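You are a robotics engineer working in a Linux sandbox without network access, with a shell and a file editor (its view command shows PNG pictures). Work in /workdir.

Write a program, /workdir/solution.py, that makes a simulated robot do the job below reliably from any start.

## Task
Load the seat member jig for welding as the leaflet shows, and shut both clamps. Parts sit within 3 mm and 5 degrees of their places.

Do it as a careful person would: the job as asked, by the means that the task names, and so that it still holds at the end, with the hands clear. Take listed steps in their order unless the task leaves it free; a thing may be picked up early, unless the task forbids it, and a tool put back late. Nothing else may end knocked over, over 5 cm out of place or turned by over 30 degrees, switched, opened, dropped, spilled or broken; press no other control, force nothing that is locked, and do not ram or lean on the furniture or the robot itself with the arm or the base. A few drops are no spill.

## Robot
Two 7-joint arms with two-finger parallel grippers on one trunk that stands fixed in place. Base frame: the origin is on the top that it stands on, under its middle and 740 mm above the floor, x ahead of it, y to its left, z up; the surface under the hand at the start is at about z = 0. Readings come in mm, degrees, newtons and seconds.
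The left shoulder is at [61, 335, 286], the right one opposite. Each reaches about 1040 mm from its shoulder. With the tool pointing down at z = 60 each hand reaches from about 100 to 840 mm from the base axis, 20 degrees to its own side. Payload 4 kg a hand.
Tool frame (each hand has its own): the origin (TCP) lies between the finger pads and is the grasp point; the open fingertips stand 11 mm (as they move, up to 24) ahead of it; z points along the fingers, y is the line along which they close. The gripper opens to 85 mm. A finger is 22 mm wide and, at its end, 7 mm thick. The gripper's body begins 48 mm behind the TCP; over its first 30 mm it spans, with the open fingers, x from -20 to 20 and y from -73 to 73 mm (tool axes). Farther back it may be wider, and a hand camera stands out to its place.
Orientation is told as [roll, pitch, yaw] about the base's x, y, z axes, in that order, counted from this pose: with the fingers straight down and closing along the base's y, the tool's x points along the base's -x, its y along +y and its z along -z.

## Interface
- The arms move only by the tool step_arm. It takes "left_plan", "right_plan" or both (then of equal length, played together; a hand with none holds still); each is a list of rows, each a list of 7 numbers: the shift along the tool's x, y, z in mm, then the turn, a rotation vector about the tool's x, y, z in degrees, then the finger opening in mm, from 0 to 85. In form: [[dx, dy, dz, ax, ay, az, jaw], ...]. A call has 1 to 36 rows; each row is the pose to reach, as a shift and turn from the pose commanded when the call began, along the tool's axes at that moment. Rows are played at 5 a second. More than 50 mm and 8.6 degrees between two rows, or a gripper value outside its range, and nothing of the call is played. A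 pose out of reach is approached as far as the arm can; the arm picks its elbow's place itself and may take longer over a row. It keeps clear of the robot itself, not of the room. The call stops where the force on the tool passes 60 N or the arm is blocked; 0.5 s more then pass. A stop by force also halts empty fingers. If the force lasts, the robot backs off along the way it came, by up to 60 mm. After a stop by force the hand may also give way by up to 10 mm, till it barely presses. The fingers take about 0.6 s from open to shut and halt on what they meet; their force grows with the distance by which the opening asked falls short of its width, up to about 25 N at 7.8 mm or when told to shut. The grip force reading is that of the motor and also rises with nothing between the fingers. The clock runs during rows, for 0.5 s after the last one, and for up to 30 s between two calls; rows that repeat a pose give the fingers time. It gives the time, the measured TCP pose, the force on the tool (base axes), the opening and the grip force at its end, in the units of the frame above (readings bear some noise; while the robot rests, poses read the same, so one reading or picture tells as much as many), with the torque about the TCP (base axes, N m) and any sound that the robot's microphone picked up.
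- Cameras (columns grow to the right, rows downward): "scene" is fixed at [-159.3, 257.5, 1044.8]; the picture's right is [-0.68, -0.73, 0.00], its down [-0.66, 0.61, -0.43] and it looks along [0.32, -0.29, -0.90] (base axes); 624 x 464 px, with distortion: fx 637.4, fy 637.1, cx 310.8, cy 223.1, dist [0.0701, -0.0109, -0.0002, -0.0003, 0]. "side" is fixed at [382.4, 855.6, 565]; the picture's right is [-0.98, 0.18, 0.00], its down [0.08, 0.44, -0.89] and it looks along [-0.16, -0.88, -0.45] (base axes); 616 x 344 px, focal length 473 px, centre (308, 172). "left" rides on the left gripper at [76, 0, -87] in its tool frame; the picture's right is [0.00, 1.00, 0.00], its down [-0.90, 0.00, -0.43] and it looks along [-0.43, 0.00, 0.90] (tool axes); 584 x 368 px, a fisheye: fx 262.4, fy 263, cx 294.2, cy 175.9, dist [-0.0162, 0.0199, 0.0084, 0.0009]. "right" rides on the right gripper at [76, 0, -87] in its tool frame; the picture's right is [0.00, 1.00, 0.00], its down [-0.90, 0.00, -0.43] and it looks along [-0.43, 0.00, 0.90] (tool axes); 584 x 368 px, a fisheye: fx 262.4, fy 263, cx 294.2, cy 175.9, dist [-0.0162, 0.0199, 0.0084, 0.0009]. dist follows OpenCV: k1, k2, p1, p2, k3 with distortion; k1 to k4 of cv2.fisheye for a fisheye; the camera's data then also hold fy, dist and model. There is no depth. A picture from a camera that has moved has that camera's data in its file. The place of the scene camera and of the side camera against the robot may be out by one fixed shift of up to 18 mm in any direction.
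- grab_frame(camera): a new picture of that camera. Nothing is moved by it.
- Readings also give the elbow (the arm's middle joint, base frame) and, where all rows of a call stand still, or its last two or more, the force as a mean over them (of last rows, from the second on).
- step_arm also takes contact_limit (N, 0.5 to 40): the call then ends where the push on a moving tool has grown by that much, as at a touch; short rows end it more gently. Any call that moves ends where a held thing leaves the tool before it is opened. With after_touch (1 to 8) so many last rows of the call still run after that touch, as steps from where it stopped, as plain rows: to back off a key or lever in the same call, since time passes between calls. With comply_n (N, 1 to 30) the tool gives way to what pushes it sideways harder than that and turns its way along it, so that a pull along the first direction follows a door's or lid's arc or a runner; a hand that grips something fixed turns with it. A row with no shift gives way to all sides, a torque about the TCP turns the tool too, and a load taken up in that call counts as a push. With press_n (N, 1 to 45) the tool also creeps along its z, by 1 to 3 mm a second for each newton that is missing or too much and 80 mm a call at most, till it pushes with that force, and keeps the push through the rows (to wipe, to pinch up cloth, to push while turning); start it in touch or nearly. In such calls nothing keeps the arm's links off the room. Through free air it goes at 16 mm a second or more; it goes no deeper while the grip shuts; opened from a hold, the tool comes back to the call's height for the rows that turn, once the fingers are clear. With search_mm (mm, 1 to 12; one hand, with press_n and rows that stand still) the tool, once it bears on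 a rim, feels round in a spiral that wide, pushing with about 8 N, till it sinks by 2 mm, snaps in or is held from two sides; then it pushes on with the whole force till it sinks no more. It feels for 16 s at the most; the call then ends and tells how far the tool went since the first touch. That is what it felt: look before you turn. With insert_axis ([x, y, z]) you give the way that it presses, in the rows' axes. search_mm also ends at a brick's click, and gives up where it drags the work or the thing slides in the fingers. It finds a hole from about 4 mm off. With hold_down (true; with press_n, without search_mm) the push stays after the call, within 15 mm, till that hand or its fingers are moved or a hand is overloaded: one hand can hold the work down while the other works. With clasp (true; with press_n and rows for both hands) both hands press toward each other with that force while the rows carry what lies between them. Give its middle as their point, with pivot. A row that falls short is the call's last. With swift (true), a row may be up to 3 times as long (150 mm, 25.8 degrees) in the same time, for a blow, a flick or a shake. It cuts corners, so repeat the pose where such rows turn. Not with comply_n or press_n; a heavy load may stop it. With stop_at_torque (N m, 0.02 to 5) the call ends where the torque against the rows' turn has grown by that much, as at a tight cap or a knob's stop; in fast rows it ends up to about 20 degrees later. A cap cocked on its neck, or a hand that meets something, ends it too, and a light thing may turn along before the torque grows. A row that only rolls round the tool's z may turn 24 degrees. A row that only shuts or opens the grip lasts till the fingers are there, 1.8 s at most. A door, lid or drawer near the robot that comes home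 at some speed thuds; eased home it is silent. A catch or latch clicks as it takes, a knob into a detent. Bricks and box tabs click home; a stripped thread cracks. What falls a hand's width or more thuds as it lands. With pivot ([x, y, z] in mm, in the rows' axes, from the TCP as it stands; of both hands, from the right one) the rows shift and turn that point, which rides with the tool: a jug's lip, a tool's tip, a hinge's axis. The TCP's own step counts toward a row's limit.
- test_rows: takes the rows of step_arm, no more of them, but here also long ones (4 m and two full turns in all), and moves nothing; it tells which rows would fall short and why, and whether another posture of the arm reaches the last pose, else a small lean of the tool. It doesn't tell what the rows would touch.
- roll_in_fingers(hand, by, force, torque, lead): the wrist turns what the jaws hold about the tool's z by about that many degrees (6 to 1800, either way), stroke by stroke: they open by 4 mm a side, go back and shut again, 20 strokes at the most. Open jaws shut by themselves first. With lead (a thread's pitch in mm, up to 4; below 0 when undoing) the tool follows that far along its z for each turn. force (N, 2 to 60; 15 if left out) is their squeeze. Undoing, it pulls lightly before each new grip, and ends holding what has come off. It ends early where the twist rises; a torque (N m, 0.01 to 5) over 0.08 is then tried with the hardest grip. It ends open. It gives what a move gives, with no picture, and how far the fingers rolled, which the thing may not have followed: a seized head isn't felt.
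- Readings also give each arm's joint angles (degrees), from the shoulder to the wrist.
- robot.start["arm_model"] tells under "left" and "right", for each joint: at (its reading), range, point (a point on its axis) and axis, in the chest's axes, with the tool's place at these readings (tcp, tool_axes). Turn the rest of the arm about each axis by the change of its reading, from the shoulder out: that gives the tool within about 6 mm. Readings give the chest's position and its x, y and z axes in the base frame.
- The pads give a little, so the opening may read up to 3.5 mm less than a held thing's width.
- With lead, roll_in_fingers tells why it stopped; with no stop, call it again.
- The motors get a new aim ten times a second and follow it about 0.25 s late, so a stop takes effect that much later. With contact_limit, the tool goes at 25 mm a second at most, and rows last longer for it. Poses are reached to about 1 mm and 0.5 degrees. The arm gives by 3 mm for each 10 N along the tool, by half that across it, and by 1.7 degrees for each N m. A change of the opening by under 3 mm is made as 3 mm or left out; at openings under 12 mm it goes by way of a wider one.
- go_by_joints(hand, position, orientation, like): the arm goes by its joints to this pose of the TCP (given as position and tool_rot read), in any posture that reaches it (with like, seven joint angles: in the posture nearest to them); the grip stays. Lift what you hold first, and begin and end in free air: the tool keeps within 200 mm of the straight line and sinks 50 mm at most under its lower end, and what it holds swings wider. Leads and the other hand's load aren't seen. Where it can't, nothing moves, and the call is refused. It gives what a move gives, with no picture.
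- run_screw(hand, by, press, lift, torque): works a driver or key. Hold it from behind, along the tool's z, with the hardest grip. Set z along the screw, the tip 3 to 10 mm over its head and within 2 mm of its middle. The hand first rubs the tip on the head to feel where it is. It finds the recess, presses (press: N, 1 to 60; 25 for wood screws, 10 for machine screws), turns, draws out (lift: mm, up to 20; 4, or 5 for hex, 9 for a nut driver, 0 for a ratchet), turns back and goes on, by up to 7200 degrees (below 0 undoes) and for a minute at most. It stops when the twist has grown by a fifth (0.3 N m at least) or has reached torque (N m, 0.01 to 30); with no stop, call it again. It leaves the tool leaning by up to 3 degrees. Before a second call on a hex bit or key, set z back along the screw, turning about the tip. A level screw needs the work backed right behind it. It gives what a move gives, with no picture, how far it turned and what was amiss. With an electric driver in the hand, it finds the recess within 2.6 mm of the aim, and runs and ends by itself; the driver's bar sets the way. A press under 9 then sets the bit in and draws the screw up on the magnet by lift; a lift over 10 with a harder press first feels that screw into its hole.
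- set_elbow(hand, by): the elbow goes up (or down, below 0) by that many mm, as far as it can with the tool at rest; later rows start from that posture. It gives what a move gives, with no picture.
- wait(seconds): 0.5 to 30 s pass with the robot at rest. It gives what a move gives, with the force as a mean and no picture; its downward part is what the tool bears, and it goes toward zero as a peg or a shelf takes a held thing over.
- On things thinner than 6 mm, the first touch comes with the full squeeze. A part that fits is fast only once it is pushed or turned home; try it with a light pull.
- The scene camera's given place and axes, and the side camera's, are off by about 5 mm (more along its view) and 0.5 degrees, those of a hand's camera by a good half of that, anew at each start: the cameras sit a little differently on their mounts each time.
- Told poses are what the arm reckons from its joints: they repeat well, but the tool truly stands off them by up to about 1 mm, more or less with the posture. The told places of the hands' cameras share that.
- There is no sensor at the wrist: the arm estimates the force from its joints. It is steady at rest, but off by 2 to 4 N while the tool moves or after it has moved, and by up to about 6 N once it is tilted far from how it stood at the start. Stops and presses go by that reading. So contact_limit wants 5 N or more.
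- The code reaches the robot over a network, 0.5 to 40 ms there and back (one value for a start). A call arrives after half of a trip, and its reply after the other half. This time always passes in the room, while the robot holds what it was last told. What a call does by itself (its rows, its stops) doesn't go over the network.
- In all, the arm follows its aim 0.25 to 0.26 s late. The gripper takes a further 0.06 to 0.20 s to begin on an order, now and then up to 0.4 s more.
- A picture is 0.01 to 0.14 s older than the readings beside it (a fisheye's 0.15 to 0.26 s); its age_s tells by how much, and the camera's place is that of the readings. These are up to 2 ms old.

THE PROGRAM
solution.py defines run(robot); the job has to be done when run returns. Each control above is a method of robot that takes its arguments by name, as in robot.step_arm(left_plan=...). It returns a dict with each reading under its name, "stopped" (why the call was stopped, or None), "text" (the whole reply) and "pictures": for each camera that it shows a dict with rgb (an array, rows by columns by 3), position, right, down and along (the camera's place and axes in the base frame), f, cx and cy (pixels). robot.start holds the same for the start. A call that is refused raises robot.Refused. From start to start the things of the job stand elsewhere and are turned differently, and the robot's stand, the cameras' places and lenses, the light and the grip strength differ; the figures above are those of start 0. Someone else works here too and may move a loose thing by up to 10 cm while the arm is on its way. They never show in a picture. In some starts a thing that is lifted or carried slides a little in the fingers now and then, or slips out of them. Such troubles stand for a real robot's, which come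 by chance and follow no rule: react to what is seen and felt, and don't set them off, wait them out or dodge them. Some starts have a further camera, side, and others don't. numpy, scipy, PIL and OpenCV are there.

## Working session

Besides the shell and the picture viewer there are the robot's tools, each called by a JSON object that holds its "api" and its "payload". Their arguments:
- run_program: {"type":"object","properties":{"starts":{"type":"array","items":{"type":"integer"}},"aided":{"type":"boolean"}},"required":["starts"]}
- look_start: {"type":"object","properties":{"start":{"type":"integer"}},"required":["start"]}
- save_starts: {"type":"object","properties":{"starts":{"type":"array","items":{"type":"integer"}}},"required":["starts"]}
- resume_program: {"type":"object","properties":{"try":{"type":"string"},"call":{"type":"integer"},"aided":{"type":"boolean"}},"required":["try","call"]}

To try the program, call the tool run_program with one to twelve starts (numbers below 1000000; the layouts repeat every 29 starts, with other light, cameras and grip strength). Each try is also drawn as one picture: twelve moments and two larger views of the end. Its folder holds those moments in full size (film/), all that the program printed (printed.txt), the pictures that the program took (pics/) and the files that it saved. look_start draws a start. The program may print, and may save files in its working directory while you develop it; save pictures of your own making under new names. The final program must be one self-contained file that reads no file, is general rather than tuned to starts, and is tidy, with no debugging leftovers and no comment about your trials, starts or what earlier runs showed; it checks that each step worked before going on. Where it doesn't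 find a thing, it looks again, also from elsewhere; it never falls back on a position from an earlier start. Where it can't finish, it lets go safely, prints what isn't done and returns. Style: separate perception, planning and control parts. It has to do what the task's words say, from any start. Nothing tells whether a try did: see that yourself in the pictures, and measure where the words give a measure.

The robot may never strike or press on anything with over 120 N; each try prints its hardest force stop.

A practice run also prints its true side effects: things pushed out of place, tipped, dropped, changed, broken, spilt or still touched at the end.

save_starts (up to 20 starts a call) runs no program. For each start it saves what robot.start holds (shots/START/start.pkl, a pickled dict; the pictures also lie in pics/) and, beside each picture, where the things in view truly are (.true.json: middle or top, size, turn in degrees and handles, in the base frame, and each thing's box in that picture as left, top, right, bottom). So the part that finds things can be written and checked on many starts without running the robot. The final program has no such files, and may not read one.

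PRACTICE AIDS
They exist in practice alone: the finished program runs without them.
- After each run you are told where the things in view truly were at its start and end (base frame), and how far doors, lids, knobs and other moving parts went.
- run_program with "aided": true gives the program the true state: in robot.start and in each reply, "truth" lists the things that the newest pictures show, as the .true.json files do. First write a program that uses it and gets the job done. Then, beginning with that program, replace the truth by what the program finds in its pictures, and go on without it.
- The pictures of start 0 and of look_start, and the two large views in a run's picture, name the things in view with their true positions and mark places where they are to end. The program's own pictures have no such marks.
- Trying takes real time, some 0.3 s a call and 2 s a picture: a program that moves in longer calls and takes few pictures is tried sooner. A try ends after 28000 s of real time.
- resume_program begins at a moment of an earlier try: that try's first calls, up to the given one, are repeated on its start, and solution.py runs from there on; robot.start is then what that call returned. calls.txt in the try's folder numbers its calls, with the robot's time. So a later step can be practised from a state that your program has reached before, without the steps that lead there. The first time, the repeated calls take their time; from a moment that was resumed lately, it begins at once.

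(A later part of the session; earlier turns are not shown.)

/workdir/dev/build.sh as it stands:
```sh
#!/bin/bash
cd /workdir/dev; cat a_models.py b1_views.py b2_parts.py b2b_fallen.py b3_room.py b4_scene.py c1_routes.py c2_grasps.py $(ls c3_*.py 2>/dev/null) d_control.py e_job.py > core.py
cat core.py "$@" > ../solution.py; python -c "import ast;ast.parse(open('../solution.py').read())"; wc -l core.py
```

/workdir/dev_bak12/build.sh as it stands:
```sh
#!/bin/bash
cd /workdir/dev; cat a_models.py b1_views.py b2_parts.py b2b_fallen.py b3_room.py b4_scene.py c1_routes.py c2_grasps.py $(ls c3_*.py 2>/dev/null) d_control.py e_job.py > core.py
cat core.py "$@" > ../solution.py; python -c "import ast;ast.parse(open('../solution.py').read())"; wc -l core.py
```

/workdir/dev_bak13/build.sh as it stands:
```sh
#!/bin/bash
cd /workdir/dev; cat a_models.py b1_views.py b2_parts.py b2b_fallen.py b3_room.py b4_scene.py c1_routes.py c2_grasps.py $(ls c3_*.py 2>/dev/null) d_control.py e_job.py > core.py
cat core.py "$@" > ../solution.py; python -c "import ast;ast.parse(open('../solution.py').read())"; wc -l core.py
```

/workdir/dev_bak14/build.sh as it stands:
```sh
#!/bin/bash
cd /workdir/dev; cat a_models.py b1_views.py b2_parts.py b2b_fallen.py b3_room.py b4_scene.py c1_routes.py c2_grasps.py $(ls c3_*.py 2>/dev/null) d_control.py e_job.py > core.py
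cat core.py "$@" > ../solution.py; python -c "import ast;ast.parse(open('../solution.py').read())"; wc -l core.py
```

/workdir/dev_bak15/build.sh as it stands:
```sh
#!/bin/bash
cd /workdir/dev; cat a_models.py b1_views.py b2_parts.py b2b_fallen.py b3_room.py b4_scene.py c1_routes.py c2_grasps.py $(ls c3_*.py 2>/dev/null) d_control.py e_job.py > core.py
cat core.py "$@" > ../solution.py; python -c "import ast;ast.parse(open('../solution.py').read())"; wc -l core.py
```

{"api": "run_program", "payload": {"starts": [340,309,148,149,150,151], "aided": true}}

```text
start 340: the program ran to its end; ended at 730 s after 402 calls; force stops 0; side effects: none; picture: runs/040_start340/film.png
truly, at the start (base frame, mm): pressed channel middle [79.0, -223.0, 8.0], turned 179.0 degrees; dark angle bracket middle [72.0, 96.0, 21.0], turned 91.0 degrees; gold bridge bracket middle [143.0, -52.0, 13.0], turned 58.0 degrees; large weld nut middle [253.0, 139.0, 5.0], turned 43.0 degrees; large weld nut middle [180.0, 225.0, 5.0], turned -160.0 degrees; leaflet middle [479.0, -200.0, 133.0], turned -95.0 degrees; yellow hold-down clamp middle [285.0, -309.0, 75.0], turned to 95.0 degrees (shut 0.0, open 95.0); leaflet middle [464.0, 540.0, 133.0], turned -90.0 degrees; red hold-down clamp middle [285.0, 110.0, 74.0], turned to 95.0 degrees (shut 0.0, open 95.0); red scrap tray middle [205.0, 390.0, 14.0], turned -90.0 degrees
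truly, at the end (base frame, mm): pressed channel middle [285.0, -100.0, 44.0], turned -90.0 degrees; dark angle bracket middle [285.0, -2.0, 60.0], turned -91.0 degrees; gold bridge bracket middle [285.0, -172.0, 51.0], turned -90.0 degrees; large weld nut middle [285.0, -64.0, 43.0], turned 90.0 degrees; large weld nut middle [285.0, -102.0, 43.0], turned 179.0 degrees; yellow hold-down clamp middle [285.0, -260.0, 102.0], turned to 0.0 degrees (shut 0.0, open 95.0); leaflet middle [479.0, -200.0, 133.0], turned -95.0 degrees; red hold-down clamp middle [285.0, 61.0, 103.0], turned to 0.0 degrees (shut 0.0, open 95.0); white pin middle [91.0, 616.0, 35.0], turned -90.0 degrees; blue pin middle [91.0, 664.0, 35.0], turned -90.0 degrees; thin green pin middle [91.0, 712.0, 35.0], turned -90.0 degrees; leaflet middle [464.0, 540.0, 133.0], turned -90.0 degrees; copper crown middle [85.0, 440.0, 11.0], turned -90.0 degrees
truly, parts that move: yellow hold-down clamp turns from 0 (shut) to 95 (open) degrees: 95 at the start, -0 to 95 on the way, 0 at the end; red hold-down clamp turns from 0 (shut) to 95 (open) degrees: 95 at the start, 0 to 95 on the way, 0 at the end
INJECTED slip of channel at 46 of 45; width now 0.0
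the channel has left the fingers
the right hand was stopped on its way: stopped in row 16 (right hand): the held thing left the tool
INJECTED slip of angle bracket at 29 of 24; width now 0.0
the angle bracket has left the fingers
INJECTED slip of bridge bracket at 14 of 20; width now 48.0
The jig is loaded and both clamps are shut.
cpu 142 longest 22

start 309: the program ran to its end; ended at 476 s after 297 calls; force stops 0; side effects: none; picture: runs/040_start309/film.png
truly, at the start (base frame, mm): pressed channel middle [120.0, -47.0, 8.0], turned -95.0 degrees; dark angle bracket middle [332.0, 280.0, 21.0], turned 35.0 degrees; gold bridge bracket middle [191.0, -300.0, 13.0], turned 152.0 degrees; large weld nut middle [39.0, 205.0, 5.0], turned 21.0 degrees; large weld nut middle [45.0, 162.0, 5.0], turned 51.0 degrees; leaflet middle [481.0, -66.0, 133.0], turned -85.0 degrees; yellow hold-down clamp middle [285.0, -209.0, 75.0], turned to 95.0 degrees (shut 0.0, open 95.0); red hold-down clamp middle [285.0, 210.0, 74.0], turned to 95.0 degrees (shut 0.0, open 95.0); leaflet middle [464.0, 640.0, 133.0], turned -90.0 degrees
truly, at the end (base frame, mm): pressed channel middle [285.0, 0.0, 44.0], turned -90.0 degrees; dark angle bracket middle [285.0, 98.0, 60.0], turned -90.0 degrees; gold bridge bracket middle [285.0, -72.0, 51.0], turned 90.0 degrees; large weld nut middle [285.0, 36.0, 43.0], turned 1.0 degrees; large weld nut middle [285.0, -2.0, 43.0], turned 0.0 degrees; yellow hold-down clamp middle [285.0, -160.0, 102.0], turned to 0.2 degrees (shut 0.0, open 95.0); leaflet middle [481.0, -66.0, 133.0], turned -85.0 degrees; red hold-down clamp middle [285.0, 161.0, 103.0], turned to 0.0 degrees (shut 0.0, open 95.0)
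truly, parts that move: yellow hold-down clamp turns from 0 (shut) to 95 (open) degrees: 95 at the start, 0.2 to 95 on the way, 0.2 at the end; red hold-down clamp turns from 0 (shut) to 95 (open) degrees: 95 at the start, 0 to 95 on the way, 0 at the end
INJECTED slip of weld nut at 12 of 19; width now 5.6
the weld nut has left the fingers
INJECTED slip of weld nut at 14 of 19; width now 4.0
the weld nut has left the fingers
INJECTED slip of bridge bracket at 13 of 20; width now 48.0
The jig is loaded and both clamps are shut.
cpu 41 longest 7

start 148: the program ran to its end; ended at 786 s after 475 calls; force stops 0; side effects: none; picture: runs/040_start148/film.png
truly, at the start (base frame, mm): pressed channel middle [562.0, 280.0, 8.0], turned 34.0 degrees; dark angle bracket middle [402.0, 167.0, 21.0], turned 19.0 degrees; gold bridge bracket middle [728.0, 538.0, 13.0], turned -68.0 degrees; large weld nut middle [276.0, 84.0, 5.0], turned -119.0 degrees; large weld nut middle [223.0, 273.0, 5.0], turned -45.0 degrees; leaflet middle [350.0, 602.0, 133.0], turned 40.0 degrees; red hold-down clamp middle [287.0, 265.0, 74.0], turned to 95.0 degrees (shut 0.0, open 95.0); yellow hold-down clamp middle [583.0, 561.0, 75.0], turned to 95.0 degrees (shut 0.0, open 95.0); copper crown middle [194.0, -110.0, 11.0], turned 45.0 degrees; red scrap tray middle [145.0, 11.0, 14.0], turned 45.0 degrees
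truly, at the end (base frame, mm): pressed channel middle [435.0, 414.0, 44.0], turned 45.0 degrees; dark angle bracket middle [365.0, 344.0, 60.0], turned 44.0 degrees; gold bridge bracket middle [486.0, 465.0, 51.0], turned 45.0 degrees; large weld nut middle [409.0, 388.0, 43.0], turned 135.0 degrees; large weld nut middle [437.0, 415.0, 43.0], turned -46.0 degrees; yellow hold-down clamp middle [548.0, 526.0, 102.0], turned to 0.3 degrees (shut 0.0, open 95.0); leaflet middle [350.0, 602.0, 133.0], turned 40.0 degrees; red hold-down clamp middle [321.0, 300.0, 103.0], turned to 0.0 degrees (shut 0.0, open 95.0)
truly, parts that move: red hold-down clamp turns from 0 (shut) to 95 (open) degrees: 95 at the start, -0 to 95 on the way, 0 at the end; yellow hold-down clamp turns from 0 (shut) to 95 (open) degrees: 95 at the start, 0.3 to 95 on the way, 0.3 at the end
the left hand was stopped on its way: stopped in row 10 (left hand): the held thing left the tool
there is no way for the weld nut
INJECTED slip of weld nut at 15 of 19; width now 3.8
the weld nut has left the fingers
INJECTED slip of angle bracket at 17 of 24; width now 2.9
the angle bracket has left the fingers
the bridge bracket is no longer where it was
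lifting the bridge bracket was stopped
INJECTED slip of bridge bracket at 15 of 20; width now 48.0
The jig is loaded and both clamps are shut.
cpu 162 longest 19

start 149: the program ran to its end; ended at 692 s after 398 calls; force stops 0; side effects: none; picture: runs/040_start149/film.png
truly, at the start (base frame, mm): pressed channel middle [86.0, -150.0, 8.0], turned 11.0 degrees; dark angle bracket middle [102.0, 56.0, 21.0], turned -62.0 degrees; gold bridge bracket middle [262.0, -394.0, 13.0], turned 121.0 degrees; large weld nut middle [140.0, 134.0, 5.0], turned 93.0 degrees; large weld nut middle [161.0, 202.0, 5.0], turned 134.0 degrees; leaflet middle [479.0, -141.0, 133.0], turned -92.0 degrees; yellow hold-down clamp middle [285.0, -309.0, 75.0], turned to 95.0 degrees (shut 0.0, open 95.0); red hold-down clamp middle [285.0, 110.0, 74.0], turned to 95.0 degrees (shut 0.0, open 95.0); finished hat section middle [850.0, 100.0, 62.0], turned -90.0 degrees
truly, at the end (base frame, mm): pressed channel middle [285.0, -100.0, 44.0], turned -90.0 degrees; dark angle bracket middle [285.0, -2.0, 60.0], turned -91.0 degrees; gold bridge bracket middle [285.0, -172.0, 51.0], turned -90.0 degrees; large weld nut middle [285.0, -64.0, 43.0], turned 90.0 degrees; large weld nut middle [285.0, -102.0, 43.0], turned 90.0 degrees; yellow hold-down clamp middle [285.0, -260.0, 102.0], turned to 0.1 degrees (shut 0.0, open 95.0); leaflet middle [479.0, -141.0, 133.0], turned -92.0 degrees; red hold-down clamp middle [285.0, 61.0, 103.0], turned to -0.0 degrees (shut 0.0, open 95.0); white pin middle [91.0, 616.0, 35.0], turned -90.0 degrees; blue pin middle [91.0, 664.0, 35.0], turned -90.0 degrees; thin green pin middle [91.0, 712.0, 35.0], turned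 -90.0 degrees; leaflet middle [464.0, 540.0, 133.0], turned -90.0 degrees; copper crown middle [85.0, 440.0, 11.0], turned -90.0 degrees; red scrap tray middle [205.0, 390.0, 14.0], turned -90.0 degrees
truly, parts that move: yellow hold-down clamp turns from 0 (shut) to 95 (open) degrees: 95 at the start, 0.1 to 95 on the way, 0.1 at the end; red hold-down clamp turns from 0 (shut) to 95 (open) degrees: 95 at the start, -0 to 95 on the way, -0 at the end
INJECTED slip of weld nut at 17 of 19; width now 0.0
the weld nut has left the fingers
INJECTED slip of angle bracket at 18 of 24; width now 0.0
the angle bracket has left the fingers
INJECTED slip of bridge bracket at 20 of 20; width now 26.6
the bridge bracket has left the fingers
The jig is loaded and both clamps are shut.
cpu 121 longest 26

start 150: the program ran to its end; ended at 512 s after 327 calls; force stops 0; side effects: none; picture: runs/040_start150/film.png
truly, at the start (base frame, mm): pressed channel middle [601.0, 324.0, 8.0], turned 40.0 degrees; dark angle bracket middle [285.0, 91.0, 21.0], turned -85.0 degrees; gold bridge bracket middle [713.0, 518.0, 13.0], turned -90.0 degrees; large weld nut middle [424.0, 201.0, 5.0], turned 157.0 degrees; large weld nut middle [361.0, 191.0, 5.0], turned -75.0 degrees; leaflet middle [337.0, 615.0, 133.0], turned 44.0 degrees; yellow hold-down clamp middle [583.0, 561.0, 75.0], turned to 95.0 degrees (shut 0.0, open 95.0); red hold-down clamp middle [287.0, 265.0, 74.0], turned to 95.0 degrees (shut 0.0, open 95.0); copper crown middle [194.0, -110.0, 11.0], turned 45.0 degrees; red scrap tray middle [145.0, 11.0, 14.0], turned 45.0 degrees
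truly, at the end (base frame, mm): pressed channel middle [435.0, 413.0, 44.0], turned 45.0 degrees; dark angle bracket middle [365.0, 344.0, 60.0], turned 45.0 degrees; gold bridge bracket middle [486.0, 464.0, 51.0], turned -135.0 degrees; large weld nut middle [437.0, 415.0, 43.0], turned -136.0 degrees; large weld nut middle [410.0, 388.0, 43.0], turned -45.0 degrees; yellow hold-down clamp middle [548.0, 526.0, 102.0], turned to -0.0 degrees (shut 0.0, open 95.0); leaflet middle [337.0, 615.0, 133.0], turned 44.0 degrees; red hold-down clamp middle [321.0, 300.0, 103.0], turned to 0.2 degrees (shut 0.0, open 95.0)
truly, parts that move: yellow hold-down clamp turns from 0 (shut) to 95 (open) degrees: 95 at the start, -0 to 95 on the way, -0 at the end; red hold-down clamp turns from 0 (shut) to 95 (open) degrees: 95 at the start, 0.2 to 95 on the way, 0.2 at the end
INJECTED slip of weld nut at 23 of 19; width now 0.0
the weld nut has left the fingers
the weld nut is no longer where it was
INJECTED slip of angle bracket at 21 of 24; width now 0.0
the angle bracket has left the fingers
INJECTED slip of bridge bracket at 24 of 20; width now 48.1
The jig is loaded and both clamps are shut.
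cpu 82 longest 14

start 151: the program ran to its end; ended at 649 s after 392 calls; force stops 0; side effects: none; picture: runs/040_start151/film.png
truly, at the start (base frame, mm): pressed channel middle [506.0, 295.0, 8.0], turned 46.0 degrees; dark angle bracket middle [131.0, 160.0, 21.0], turned 134.0 degrees; gold bridge bracket middle [688.0, 415.0, 13.0], turned -82.0 degrees; large weld nut middle [421.0, 20.0, 5.0], turned -71.0 degrees; large weld nut middle [444.0, 88.0, 5.0], turned 132.0 degrees; leaflet middle [326.0, 614.0, 133.0], turned 45.0 degrees; yellow hold-down clamp middle [583.0, 561.0, 75.0], turned to 95.0 degrees (shut 0.0, open 95.0); red hold-down clamp middle [287.0, 265.0, 74.0], turned to 95.0 degrees (shut 0.0, open 95.0); copper crown middle [194.0, -110.0, 11.0], turned 45.0 degrees; red scrap tray middle [145.0, 11.0, 14.0], turned 45.0 degrees
truly, at the end (base frame, mm): pressed channel middle [435.0, 413.0, 44.0], turned 45.0 degrees; dark angle bracket middle [365.0, 344.0, 60.0], turned 45.0 degrees; gold bridge bracket middle [486.0, 464.0, 51.0], turned -135.0 degrees; large weld nut middle [410.0, 388.0, 43.0], turned -45.0 degrees; large weld nut middle [437.0, 415.0, 43.0], turned 135.0 degrees; yellow hold-down clamp middle [548.0, 526.0, 102.0], turned to 0.1 degrees (shut 0.0, open 95.0); leaflet middle [326.0, 614.0, 133.0], turned 45.0 degrees; red hold-down clamp middle [321.0, 300.0, 103.0], turned to 0.0 degrees (shut 0.0, open 95.0)
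truly, parts that move: yellow hold-down clamp turns from 0 (shut) to 95 (open) degrees: 95 at the start, 0.1 to 95 on the way, 0.1 at the end; red hold-down clamp turns from 0 (shut) to 95 (open) degrees: 95 at the start, -0 to 95 on the way, 0 at the end
INJECTED slip of weld nut at 20 of 19; width now 0.0
the weld nut has left the fingers
INJECTED slip of angle bracket at 17 of 24; width now 2.7
INJECTED slip of bridge bracket at 25 of 20; width now 48.1
the bridge bracket has left the fingers
The jig is loaded and both clamps are shut.
cpu 127 longest 24
```

```bash
cd /workdir; grep -n -B9 -A7 "^there is no way" runs/040_start148/debug.txt | cut -c1-190; echo; grep -n -A10 "^INJECTED slip of bridge" runs/040_start151/debug.txt | cut -c1-190
```

```text
25-the left hand was stopped on its way: stopped in row 10 (left hand): the held thing left the tool
26-  #[24, 25] finds [('weld ', 90, [-441.0, -191.0, 10.0], 0.62)] true {((2.0, -1.0, 43.0), 0), ((-442.0, -190.0, 10.0), 90)}
27-  #[26, 27, 28] confirm_find ('weld ', 90, [-441.0, -191.0, 9.0], 0.69)
28-  approach weld nut entry 19 goal tilt 0 4 NONE 0s
29-  approach weld nut entry 0 goal tilt 0 36 NONE 0s
30-  approach weld nut entry 0 goal tilt 90 11 left axis 2 skew -36 gap 34.571220220006786 [   0.  -36. -123.] [  -0.   54. -120.] 1s
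31-  #29 confirm weld nut [-0.  -0.2 -0.2 -4.9  0.   0. ] 0.77
32-  t=222 do/load/rearrange/move/take/line_to/_pl left CL [268.6 -20.5  28.5] [   0.1  -36.  -125.4] F [0.2 0.4 0.8] w 34.9 
33-  #30 gripped weld nut [ -0.  -25.4   0.9  -8.9   0.   -0. ] true-est [14.  17.9  0.8] tilt 90 support 0.38
34:there is no way for the weld nut
35-  #31 held weld nut change [-3.9  0.   1.8 -0.  16.2  0. ] support 0.86 true-est [12.1 15.9 10.3] tilt 90
36-  #32 held weld nut change [ 1.3  0.  -1.3 -0.  -1.8 -0. ] support 0.69 true-est [ 2.5  1.1 20.9] tilt 82
37-  t=246 do/load/recover/set_down/deliver/_lw/lower/line_to/_pl left CL [335.7  30.2  56.5] [11.4 38.7 67. ] F [ 1.4 -1.5  0.4] w 9.6 
38-  t=248 do/load/recover/set_down/deliver/_lw/lower/line_to/_pl left CL [335.9  30.3  50.1] [11.4 38.7 67. ] F [0.3 0.2 0.6] w 9.6 
39-  #[33, 34] finds [('weld ', 0, [-324.0, -184.0, 5.0], 0.69)] true {((2.0, -1.0, 43.0), 0), ((-324.0, -184.0, 5.0), 0)}
40-  #[35, 36, 37] confirm_find ('weld ', 0, [-324.0, -184.0, 4.0], 0.77)
41-  approach weld nut entry 19 goal tilt 0 4 left axis 0 skew 0 gap 41.0 [ -0.  -0. 121.] [ -0.   0. 135.] 1s

78:INJECTED slip of bridge bracket at 25 of 20; width now 48.1
79-  #49 held bridge bracket change [ 11.1   0.2   0.6   0.  -41.5   0.2] support 0.39 true-est [  1.3  -0.4 -21.3] tilt 17
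80-  t=383 do/deliver/_lw/lower/line_to/_pl left CL [482.7 468.1  94.2] [ -0.4  16.7 134.4] F [-3.2 -0.8 11.4] w 9.2 stopped in row 10 (left hand): the force on the tool changed by as much a
81-  #50 held bridge bracket change [0. 0. 0. 0. 0. 0.] support 0.31 true-est [  2.6  -1.5 -25.5] tilt 17
82-the bridge bracket has left the fingers
83-  #51 seated bridge bracket 0.28 [ 0.2 -0.5 -0.   0.2  0.1  0.1] true-est [ 2.2 -1.6  7.1] tilt 17
84-  #52 seated bridge bracket 0.58 [ 0.2 -0.4  0.   0.1 -0.1  1. ] true-est [ 2.2 -1.6  7.1] tilt 17
85-  #53 seated bridge bracket 0.09 [-0.2  1.3  0.  -0.3 -0.1  0.6] true-est [ 2.2 -1.6  7.1] tilt 17
86-  #[54, 55] finds [] true {((72.0, -3.0, 58.0), 17)}
87-  #[54, 55, 56, 57, 58] finds [('bridg', 17, [72.0, -3.0, 58.0], 0.71)] true {((72.0, -3.0, 58.0), 17)}
88-  #[59, 60, 61] confirm_find ('bridg', 17, [72.0, -3.0, 58.0], 0.7)
```

```bash
cd /workdir && dev/build.sh && cp solution.py final_v4.py && awk 'length>120' solution.py | wc -l && grep -nE "open\(|pickle|truth|_LOG|INJECT" solution.py | head
```

```text
2633 core.py
0
```

{"api": "run_program", "payload": {"starts": [347,348,349,350,351,352,353,354,355,356,357,358]}}

```text
start 347: the program ran to its end; ended at 504 s after 306 calls; force stops 0; side effects: none; picture: runs/041_start347/film.png
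truly, at the start (base frame, mm): pressed channel middle [158.0, 128.0, 8.0], turned -84.0 degrees; dark angle bracket middle [210.0, 360.0, 21.0], turned -154.0 degrees; gold bridge bracket middle [36.0, -151.0, 13.0], turned -92.0 degrees; large weld nut middle [305.0, 246.0, 5.0], turned 59.0 degrees; large weld nut middle [249.0, 243.0, 5.0], turned -171.0 degrees; leaflet middle [482.0, -44.0, 133.0], turned -93.0 degrees; leaflet middle [464.0, 640.0, 133.0], turned -90.0 degrees; red hold-down clamp middle [285.0, 210.0, 74.0], turned to 95.0 degrees (shut 0.0, open 95.0); yellow hold-down clamp middle [285.0, -209.0, 75.0], turned to 95.0 degrees (shut 0.0, open 95.0); red scrap tray middle [205.0, 490.0, 14.0], turned -90.0 degrees; copper crown middle [85.0, 540.0, 11.0], turned -90.0 degrees
truly, at the end (base frame, mm): pressed channel middle [285.0, -1.0, 44.0], turned -90.0 degrees; dark angle bracket middle [286.0, 98.0, 60.0], turned -89.0 degrees; gold bridge bracket middle [285.0, -72.0, 51.0], turned -90.0 degrees; large weld nut middle [285.0, 36.0, 43.0], turned 90.0 degrees; large weld nut middle [285.0, -2.0, 43.0], turned -180.0 degrees; yellow hold-down clamp middle [285.0, -160.0, 102.0], turned to 0.0 degrees (shut 0.0, open 95.0); leaflet middle [482.0, -44.0, 133.0], turned -93.0 degrees; red hold-down clamp middle [285.0, 161.0, 103.0], turned to 0.2 degrees (shut 0.0, open 95.0)
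truly, parts that move: red hold-down clamp turns from 0 (shut) to 95 (open) degrees: 95 at the start, 0.2 to 95 on the way, 0.2 at the end; yellow hold-down clamp turns from 0 (shut) to 95 (open) degrees: 95 at the start, -0 to 95 on the way, 0 at the end
The jig is loaded and both clamps are shut.

start 348: the program ran to its end; ended at 847 s after 454 calls; force stops 0; side effects: none; picture: runs/041_start348/film.png
truly, at the start (base frame, mm): pressed channel middle [169.0, 20.0, 8.0], turned -89.0 degrees; dark angle bracket middle [269.0, 265.0, 21.0], turned -87.0 degrees; gold bridge bracket middle [76.0, -158.0, 13.0], turned -73.0 degrees; large weld nut middle [293.0, 199.0, 5.0], turned 75.0 degrees; large weld nut middle [133.0, 249.0, 5.0], turned 32.0 degrees; leaflet middle [464.0, 590.0, 133.0], turned -90.0 degrees; leaflet middle [495.0, 5.0, 133.0], turned -91.0 degrees; red hold-down clamp middle [285.0, 160.0, 74.0], turned to 95.0 degrees (shut 0.0, open 95.0); red scrap tray middle [205.0, 440.0, 14.0], turned -90.0 degrees; yellow hold-down clamp middle [285.0, -259.0, 75.0], turned to 95.0 degrees (shut 0.0, open 95.0)
truly, at the end (base frame, mm): pressed channel middle [284.0, -50.0, 44.0], turned -90.0 degrees; dark angle bracket middle [285.0, 49.0, 60.0], turned -90.0 degrees; gold bridge bracket middle [284.0, -122.0, 51.0], turned -90.0 degrees; large weld nut middle [285.0, -14.0, 43.0], turned -180.0 degrees; large weld nut middle [284.0, -52.0, 43.0], turned 0.0 degrees; yellow hold-down clamp middle [285.0, -210.0, 102.0], turned to 0.0 degrees (shut 0.0, open 95.0); leaflet middle [495.0, 5.0, 133.0], turned -91.0 degrees; red hold-down clamp middle [285.0, 111.0, 103.0], turned to -0.0 degrees (shut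 0.0, open 95.0)
truly, parts that move: red hold-down clamp turns from 0 (shut) to 95 (open) degrees: 95 at the start, -0 to 95 on the way, -0 at the end; yellow hold-down clamp turns from 0 (shut) to 95 (open) degrees: 95 at the start, -0 to 95 on the way, 0 at the end
lifting the channel was stopped
the right hand was stopped on its way: stopped in row 5 (right hand): the held thing left the tool; the commanded pose is now the measured one
the fingers didn't get hold of the weld nut
The jig is loaded and both clamps are shut.

start 349: the program ran to its end; ended at 362 s after 237 calls; force stops 0; side effects: none; picture: runs/041_start349/film.png
truly, at the start (base frame, mm): pressed channel middle [490.0, 244.0, 8.0], turned 60.0 degrees; dark angle bracket middle [270.0, 93.0, 21.0], turned 174.0 degrees; gold bridge bracket middle [697.0, 468.0, 13.0], turned 46.0 degrees; large weld nut middle [415.0, 9.0, 5.0], turned 65.0 degrees; large weld nut middle [320.0, 181.0, 5.0], turned -169.0 degrees; leaflet middle [348.0, 621.0, 133.0], turned 47.0 degrees; yellow hold-down clamp middle [583.0, 561.0, 75.0], turned to 95.0 degrees (shut 0.0, open 95.0); red hold-down clamp middle [287.0, 265.0, 74.0], turned to 95.0 degrees (shut 0.0, open 95.0); copper crown middle [194.0, -110.0, 11.0], turned 45.0 degrees; red scrap tray middle [145.0, 11.0, 14.0], turned 45.0 degrees
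truly, at the end (base frame, mm): pressed channel middle [435.0, 414.0, 44.0], turned 45.0 degrees; dark angle bracket middle [366.0, 345.0, 60.0], turned 45.0 degrees; gold bridge bracket middle [485.0, 465.0, 51.0], turned 45.0 degrees; large weld nut middle [409.0, 388.0, 43.0], turned 135.0 degrees; large weld nut middle [437.0, 415.0, 43.0], turned -135.0 degrees; yellow hold-down clamp middle [548.0, 526.0, 102.0], turned to 0.1 degrees (shut 0.0, open 95.0); leaflet middle [348.0, 621.0, 133.0], turned 47.0 degrees; red hold-down clamp middle [321.0, 300.0, 103.0], turned to 0.3 degrees (shut 0.0, open 95.0)
truly, parts that move: yellow hold-down clamp turns from 0 (shut) to 95 (open) degrees: 95 at the start, 0.1 to 95 on the way, 0.1 at the end; red hold-down clamp turns from 0 (shut) to 95 (open) degrees: 95 at the start, 0.3 to 95 on the way, 0.3 at the end
The jig is loaded and both clamps are shut.

start 350: the program ran to its end; ended at 448 s after 287 calls; force stops 0; side effects: none; picture: runs/041_start350/film.png
truly, at the start (base frame, mm): pressed channel middle [572.0, 322.0, 8.0], turned 63.0 degrees; dark angle bracket middle [290.0, 172.0, 21.0], turned 141.0 degrees; gold bridge bracket middle [671.0, 604.0, 13.0], turned -159.0 degrees; large weld nut middle [424.0, 210.0, 5.0], turned -6.0 degrees; large weld nut middle [393.0, 161.0, 5.0], turned -34.0 degrees; leaflet middle [320.0, 582.0, 133.0], turned 49.0 degrees; red hold-down clamp middle [287.0, 265.0, 74.0], turned to 95.0 degrees (shut 0.0, open 95.0); yellow hold-down clamp middle [583.0, 561.0, 75.0], turned to 95.0 degrees (shut 0.0, open 95.0); copper crown middle [194.0, -110.0, 11.0], turned 45.0 degrees; red scrap tray middle [145.0, 11.0, 14.0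], turned 45.0 degrees
truly, at the end (base frame, mm): pressed channel middle [435.0, 413.0, 44.0], turned 45.0 degrees; dark angle bracket middle [366.0, 344.0, 60.0], turned 45.0 degrees; gold bridge bracket middle [486.0, 464.0, 51.0], turned -135.0 degrees; large weld nut middle [437.0, 415.0, 43.0], turned 44.0 degrees; large weld nut middle [410.0, 388.0, 43.0], turned 46.0 degrees; yellow hold-down clamp middle [548.0, 526.0, 102.0], turned to 0.1 degrees (shut 0.0, open 95.0); leaflet middle [320.0, 582.0, 133.0], turned 49.0 degrees; red hold-down clamp middle [321.0, 300.0, 103.0], turned to -0.0 degrees (shut 0.0, open 95.0)
truly, parts that move: red hold-down clamp turns from 0 (shut) to 95 (open) degrees: 95 at the start, -0 to 95 on the way, -0 at the end; yellow hold-down clamp turns from 0 (shut) to 95 (open) degrees: 95 at the start, 0.1 to 95 on the way, 0.1 at the end
the left hand was stopped on its way: stopped in row 11 (left hand): the held thing left the tool; the commanded pose is now the measured one
The jig is loaded and both clamps are shut.

start 351: the program ran to its end; ended at 451 s after 282 calls; force stops 0; side effects: none; picture: runs/041_start351/film.png
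truly, at the start (base frame, mm): pressed channel middle [562.0, 280.0, 8.0], turned 34.0 degrees; dark angle bracket middle [402.0, 167.0, 21.0], turned 19.0 degrees; gold bridge bracket middle [728.0, 538.0, 13.0], turned -68.0 degrees; large weld nut middle [276.0, 84.0, 5.0], turned -119.0 degrees; large weld nut middle [223.0, 273.0, 5.0], turned -45.0 degrees; leaflet middle [350.0, 602.0, 133.0], turned 40.0 degrees; yellow hold-down clamp middle [583.0, 561.0, 75.0], turned to 95.0 degrees (shut 0.0, open 95.0); red hold-down clamp middle [287.0, 265.0, 74.0], turned to 95.0 degrees (shut 0.0, open 95.0); copper crown middle [194.0, -110.0, 11.0], turned 45.0 degrees; red scrap tray middle [145.0, 11.0, 14.0], turned 45.0 degrees; burnt pin middle [100.0, -196.0, 35.0], turned 45.0 degrees
truly, at the end (base frame, mm): pressed channel middle [435.0, 414.0, 44.0], turned 45.0 degrees; dark angle bracket middle [366.0, 344.0, 60.0], turned 45.0 degrees; gold bridge bracket middle [486.0, 464.0, 51.0], turned -135.0 degrees; large weld nut middle [437.0, 415.0, 43.0], turned -45.0 degrees; large weld nut middle [410.0, 388.0, 43.0], turned -45.0 degrees; yellow hold-down clamp middle [548.0, 526.0, 102.0], turned to 0.1 degrees (shut 0.0, open 95.0); leaflet middle [350.0, 602.0, 133.0], turned 40.0 degrees; red hold-down clamp middle [321.0, 300.0, 103.0], turned to -0.0 degrees (shut 0.0, open 95.0)
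truly, parts that move: yellow hold-down clamp turns from 0 (shut) to 95 (open) degrees: 95 at the start, 0.1 to 95 on the way, 0.1 at the end; red hold-down clamp turns from 0 (shut) to 95 (open) degrees: 95 at the start, -0 to 95 on the way, -0 at the end
the left hand was stopped on its way: stopped in row 8 (left hand): the held thing left the tool; the commanded pose is now the measured one
The jig is loaded and both clamps are shut.

start 352: the program ran to its end; ended at 529 s after 308 calls; force stops 0; side effects: none; picture: runs/041_start352/film.png
truly, at the start (base frame, mm): pressed channel middle [86.0, -150.0, 8.0], turned 11.0 degrees; dark angle bracket middle [102.0, 56.0, 21.0], turned -62.0 degrees; gold bridge bracket middle [262.0, -394.0, 13.0], turned 121.0 degrees; large weld nut middle [140.0, 134.0, 5.0], turned 93.0 degrees; large weld nut middle [161.0, 202.0, 5.0], turned 134.0 degrees; yellow hold-down clamp middle [285.0, -309.0, 75.0], turned to 95.0 degrees (shut 0.0, open 95.0); leaflet middle [479.0, -141.0, 133.0], turned -92.0 degrees; red hold-down clamp middle [285.0, 110.0, 74.0], turned to 95.0 degrees (shut 0.0, open 95.0)
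truly, at the end (base frame, mm): pressed channel middle [285.0, -101.0, 44.0], turned -90.0 degrees; dark angle bracket middle [285.0, -2.0, 60.0], turned -90.0 degrees; gold bridge bracket middle [285.0, -172.0, 51.0], turned -90.0 degrees; large weld nut middle [285.0, -102.0, 43.0], turned 90.0 degrees; large weld nut middle [285.0, -64.0, 43.0], turned 90.0 degrees; yellow hold-down clamp middle [285.0, -260.0, 102.0], turned to -0.0 degrees (shut 0.0, open 95.0); leaflet middle [479.0, -141.0, 133.0], turned -92.0 degrees; red hold-down clamp middle [285.0, 61.0, 103.0], turned to -0.0 degrees (shut 0.0, open 95.0); white pin middle [91.0, 616.0, 35.0], turned -90.0 degrees; blue pin middle [91.0, 664.0, 35.0], turned -90.0 degrees; burnt pin middle [91.0, 568.0, 35.0], turned -90.0 degrees; thin green pin middle [91.0, 712.0, 35.0], turned -90.0 degrees; leaflet middle [464.0, 540.0, 133.0], turned -90.0 degrees
truly, parts that move: yellow hold-down clamp turns from 0 (shut) to 95 (open) degrees: 95 at the start, -0 to 95 on the way, -0 at the end; red hold-down clamp turns from 0 (shut) to 95 (open) degrees: 95 at the start, -0 to 95 on the way, -0 at the end
lifting the bridge bracket was stopped
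The jig is loaded and both clamps are shut.

start 353: the program ran to its end; ended at 432 s after 277 calls; force stops 0; side effects: none; picture: runs/041_start353/film.png
truly, at the start (base frame, mm): pressed channel middle [601.0, 324.0, 8.0], turned 40.0 degrees; dark angle bracket middle [285.0, 91.0, 21.0], turned -85.0 degrees; gold bridge bracket middle [713.0, 518.0, 13.0], turned -90.0 degrees; large weld nut middle [424.0, 201.0, 5.0], turned 157.0 degrees; large weld nut middle [361.0, 191.0, 5.0], turned -75.0 degrees; yellow hold-down clamp middle [583.0, 561.0, 75.0], turned to 95.0 degrees (shut 0.0, open 95.0); leaflet middle [337.0, 615.0, 133.0], turned 44.0 degrees; red hold-down clamp middle [287.0, 265.0, 74.0], turned to 95.0 degrees (shut 0.0, open 95.0); copper crown middle [194.0, -110.0, 11.0], turned 45.0 degrees; red scrap tray middle [145.0, 11.0, 14.0], turned 45.0 degrees
truly, at the end (base frame, mm): pressed channel middle [435.0, 413.0, 44.0], turned 45.0 degrees; dark angle bracket middle [366.0, 344.0, 60.0], turned 45.0 degrees; gold bridge bracket middle [486.0, 464.0, 51.0], turned -135.0 degrees; large weld nut middle [410.0, 388.0, 43.0], turned -136.0 degrees; large weld nut middle [437.0, 415.0, 43.0], turned -45.0 degrees; yellow hold-down clamp middle [548.0, 526.0, 102.0], turned to 0.2 degrees (shut 0.0, open 95.0); leaflet middle [337.0, 615.0, 133.0], turned 44.0 degrees; red hold-down clamp middle [321.0, 300.0, 103.0], turned to 0.0 degrees (shut 0.0, open 95.0)
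truly, parts that move: yellow hold-down clamp turns from 0 (shut) to 95 (open) degrees: 95 at the start, 0.2 to 95 on the way, 0.2 at the end; red hold-down clamp turns from 0 (shut) to 95 (open) degrees: 95 at the start, -0 to 95 on the way, 0 at the end
the fingers didn't get hold of the weld nut
The jig is loaded and both clamps are shut.

start 354: the program ran to its end; ended at 595 s after 334 calls; force stops 0; side effects: none; picture: runs/041_start354/film.png
truly, at the start (base frame, mm): pressed channel middle [506.0, 295.0, 8.0], turned 46.0 degrees; dark angle bracket middle [131.0, 160.0, 21.0], turned 134.0 degrees; gold bridge bracket middle [688.0, 415.0, 13.0], turned -82.0 degrees; large weld nut middle [421.0, 20.0, 5.0], turned -71.0 degrees; large weld nut middle [444.0, 88.0, 5.0], turned 132.0 degrees; leaflet middle [326.0, 614.0, 133.0], turned 45.0 degrees; yellow hold-down clamp middle [583.0, 561.0, 75.0], turned to 95.0 degrees (shut 0.0, open 95.0); red hold-down clamp middle [287.0, 265.0, 74.0], turned to 95.0 degrees (shut 0.0, open 95.0); red scrap tray middle [145.0, 11.0, 14.0], turned 45.0 degrees; copper crown middle [194.0, -110.0, 11.0], turned 45.0 degrees
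truly, at the end (base frame, mm): pressed channel middle [435.0, 414.0, 44.0], turned 45.0 degrees; dark angle bracket middle [366.0, 344.0, 60.0], turned 45.0 degrees; gold bridge bracket middle [486.0, 464.0, 51.0], turned -135.0 degrees; large weld nut middle [410.0, 388.0, 43.0], turned -44.0 degrees; large weld nut middle [437.0, 415.0, 43.0], turned 135.0 degrees; yellow hold-down clamp middle [548.0, 526.0, 102.0], turned to 0.3 degrees (shut 0.0, open 95.0); leaflet middle [326.0, 614.0, 133.0], turned 45.0 degrees; red hold-down clamp middle [321.0, 300.0, 103.0], turned to 0.2 degrees (shut 0.0, open 95.0)
truly, parts that move: yellow hold-down clamp turns from 0 (shut) to 95 (open) degrees: 95 at the start, 0.3 to 95 on the way, 0.3 at the end; red hold-down clamp turns from 0 (shut) to 95 (open) degrees: 95 at the start, 0.2 to 95 on the way, 0.2 at the end
lifting the angle bracket was stopped
the right hand was stopped on its way: stopped in row 9 (right hand): the held thing left the tool; the commanded pose is now the measured one
The jig is loaded and both clamps are shut.

start 355: the program ran to its end; ended at 377 s after 251 calls; force stops 0; side effects: none; picture: runs/041_start355/film.png
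truly, at the start (base frame, mm): pressed channel middle [551.0, 299.0, 8.0], turned 34.0 degrees; dark angle bracket middle [323.0, 172.0, 21.0], turned -74.0 degrees; gold bridge bracket middle [758.0, 388.0, 13.0], turned -84.0 degrees; large weld nut middle [389.0, 27.0, 5.0], turned 77.0 degrees; large weld nut middle [504.0, 124.0, 5.0], turned -41.0 degrees; red hold-down clamp middle [287.0, 265.0, 74.0], turned to 95.0 degrees (shut 0.0, open 95.0); leaflet middle [354.0, 646.0, 133.0], turned 44.0 degrees; yellow hold-down clamp middle [583.0, 561.0, 75.0], turned to 95.0 degrees (shut 0.0, open 95.0); copper crown middle [194.0, -110.0, 11.0], turned 45.0 degrees; red scrap tray middle [145.0, 11.0, 14.0], turned 45.0 degrees; burnt pin middle [100.0, -196.0, 35.0], turned 45.0 degrees
truly, at the end (base frame, mm): pressed channel middle [435.0, 413.0, 44.0], turned 45.0 degrees; dark angle bracket middle [365.0, 345.0, 60.0], turned 45.0 degrees; gold bridge bracket middle [486.0, 464.0, 51.0], turned -135.0 degrees; large weld nut middle [410.0, 388.0, 43.0], turned 135.0 degrees; large weld nut middle [437.0, 415.0, 43.0], turned -45.0 degrees; yellow hold-down clamp middle [548.0, 526.0, 102.0], turned to 0.3 degrees (shut 0.0, open 95.0); leaflet middle [354.0, 646.0, 133.0], turned 44.0 degrees; red hold-down clamp middle [321.0, 300.0, 103.0], turned to 0.1 degrees (shut 0.0, open 95.0)
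truly, parts that move: red hold-down clamp turns from 0 (shut) to 95 (open) degrees: 95 at the start, 0.1 to 95 on the way, 0.1 at the end; yellow hold-down clamp turns from 0 (shut) to 95 (open) degrees: 95 at the start, 0.3 to 95 on the way, 0.3 at the end
The jig is loaded and both clamps are shut.

start 356: the program ran to its end; ended at 565 s after 322 calls; force stops 0; side effects: none; picture: runs/041_start356/film.png
truly, at the start (base frame, mm): pressed channel middle [116.0, -57.0, 8.0], turned -102.0 degrees; dark angle bracket middle [211.0, 332.0, 21.0], turned 25.0 degrees; gold bridge bracket middle [189.0, -281.0, 13.0], turned 43.0 degrees; large weld nut middle [336.0, 235.0, 5.0], turned 93.0 degrees; large weld nut middle [86.0, 226.0, 5.0], turned -111.0 degrees; leaflet middle [487.0, -81.0, 133.0], turned -92.0 degrees; red hold-down clamp middle [285.0, 210.0, 74.0], turned to 95.0 degrees (shut 0.0, open 95.0); yellow hold-down clamp middle [285.0, -209.0, 75.0], turned to 95.0 degrees (shut 0.0, open 95.0); leaflet middle [464.0, 640.0, 133.0], turned -90.0 degrees; red scrap tray middle [205.0, 490.0, 14.0], turned -90.0 degrees
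truly, at the end (base frame, mm): pressed channel middle [285.0, -1.0, 44.0], turned -90.0 degrees; dark angle bracket middle [285.0, 98.0, 60.0], turned -90.0 degrees; gold bridge bracket middle [285.0, -72.0, 51.0], turned 90.0 degrees; large weld nut middle [285.0, -2.0, 43.0], turned 90.0 degrees; large weld nut middle [285.0, 36.0, 43.0], turned -90.0 degrees; yellow hold-down clamp middle [285.0, -160.0, 102.0], turned to -0.0 degrees (shut 0.0, open 95.0); leaflet middle [487.0, -81.0, 133.0], turned -92.0 degrees; red hold-down clamp middle [285.0, 161.0, 103.0], turned to 0.3 degrees (shut 0.0, open 95.0)
truly, parts that move: red hold-down clamp turns from 0 (shut) to 95 (open) degrees: 95 at the start, 0.3 to 95 on the way, 0.3 at the end; yellow hold-down clamp turns from 0 (shut) to 95 (open) degrees: 95 at the start, -0 to 95 on the way, -0 at the end
the weld nut is no longer where it was
The jig is loaded and both clamps are shut.

start 357: the program ran to its end; ended at 454 s after 269 calls; force stops 0; side effects: none; picture: runs/041_start357/film.png
truly, at the start (base frame, mm): pressed channel middle [604.0, 348.0, 8.0], turned -146.0 degrees; dark angle bracket middle [322.0, 150.0, 21.0], turned 104.0 degrees; gold bridge bracket middle [673.0, 568.0, 13.0], turned 167.0 degrees; large weld nut middle [467.0, 199.0, 5.0], turned 178.0 degrees; large weld nut middle [290.0, 28.0, 5.0], turned -27.0 degrees; leaflet middle [314.0, 560.0, 133.0], turned 41.0 degrees; yellow hold-down clamp middle [583.0, 561.0, 75.0], turned to 95.0 degrees (shut 0.0, open 95.0); red hold-down clamp middle [287.0, 265.0, 74.0], turned to 95.0 degrees (shut 0.0, open 95.0); copper crown middle [194.0, -110.0, 11.0], turned 45.0 degrees; red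 scrap tray middle [145.0, 11.0, 14.0], turned 45.0 degrees
truly, at the end (base frame, mm): pressed channel middle [435.0, 414.0, 44.0], turned 45.0 degrees; dark angle bracket middle [366.0, 345.0, 60.0], turned 45.0 degrees; gold bridge bracket middle [486.0, 465.0, 51.0], turned -135.0 degrees; large weld nut middle [409.0, 388.0, 43.0], turned -135.0 degrees; large weld nut middle [436.0, 415.0, 43.0], turned 46.0 degrees; yellow hold-down clamp middle [548.0, 526.0, 102.0], turned to 0.2 degrees (shut 0.0, open 95.0); leaflet middle [314.0, 560.0, 133.0], turned 41.0 degrees; red hold-down clamp middle [321.0, 300.0, 103.0], turned to -0.0 degrees (shut 0.0, open 95.0)
truly, parts that move: yellow hold-down clamp turns from 0 (shut) to 95 (open) degrees: 95 at the start, 0.2 to 95 on the way, 0.2 at the end; red hold-down clamp turns from 0 (shut) to 95 (open) degrees: 95 at the start, -0 to 95 on the way, -0 at the end
the channel is no longer where it was
The jig is loaded and both clamps are shut.

start 358: the program ran to its end; ended at 404 s after 253 calls; force stops 0; side effects: none; picture: runs/041_start358/film.png
truly, at the start (base frame, mm): pressed channel middle [121.0, 21.0, 8.0], turned -97.0 degrees; dark angle bracket middle [188.0, 368.0, 21.0], turned -83.0 degrees; gold bridge bracket middle [133.0, -239.0, 13.0], turned -87.0 degrees; large weld nut middle [377.0, 299.0, 5.0], turned 161.0 degrees; large weld nut middle [216.0, 301.0, 5.0], turned -130.0 degrees; leaflet middle [490.0, -48.0, 133.0], turned -89.0 degrees; leaflet middle [464.0, 640.0, 133.0], turned -90.0 degrees; red hold-down clamp middle [285.0, 210.0, 74.0], turned to 95.0 degrees (shut 0.0, open 95.0); yellow hold-down clamp middle [285.0, -209.0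, 75.0], turned to 95.0 degrees (shut 0.0, open 95.0); red scrap tray middle [205.0, 490.0, 14.0], turned -90.0 degrees
truly, at the end (base frame, mm): pressed channel middle [285.0, 0.0, 44.0], turned -90.0 degrees; dark angle bracket middle [285.0, 99.0, 60.0], turned -90.0 degrees; gold bridge bracket middle [286.0, -72.0, 51.0], turned -90.0 degrees; large weld nut middle [285.0, 36.0, 43.0], turned -180.0 degrees; large weld nut middle [285.0, -2.0, 43.0], turned -90.0 degrees; yellow hold-down clamp middle [285.0, -160.0, 102.0], turned to -0.0 degrees (shut 0.0, open 95.0); leaflet middle [490.0, -48.0, 133.0], turned -89.0 degrees; red hold-down clamp middle [285.0, 161.0, 103.0], turned to -0.0 degrees (shut 0.0, open 95.0)
truly, parts that move: red hold-down clamp turns from 0 (shut) to 95 (open) degrees: 95 at the start, -0 to 95 on the way, -0 at the end; yellow hold-down clamp turns from 0 (shut) to 95 (open) degrees: 95 at the start, -0 to 95 on the way, -0 at the end
The jig is loaded and both clamps are shut.
```

```bash
cd /workdir; cmp solution.py final_v4.py
```

```text
(no output)
```

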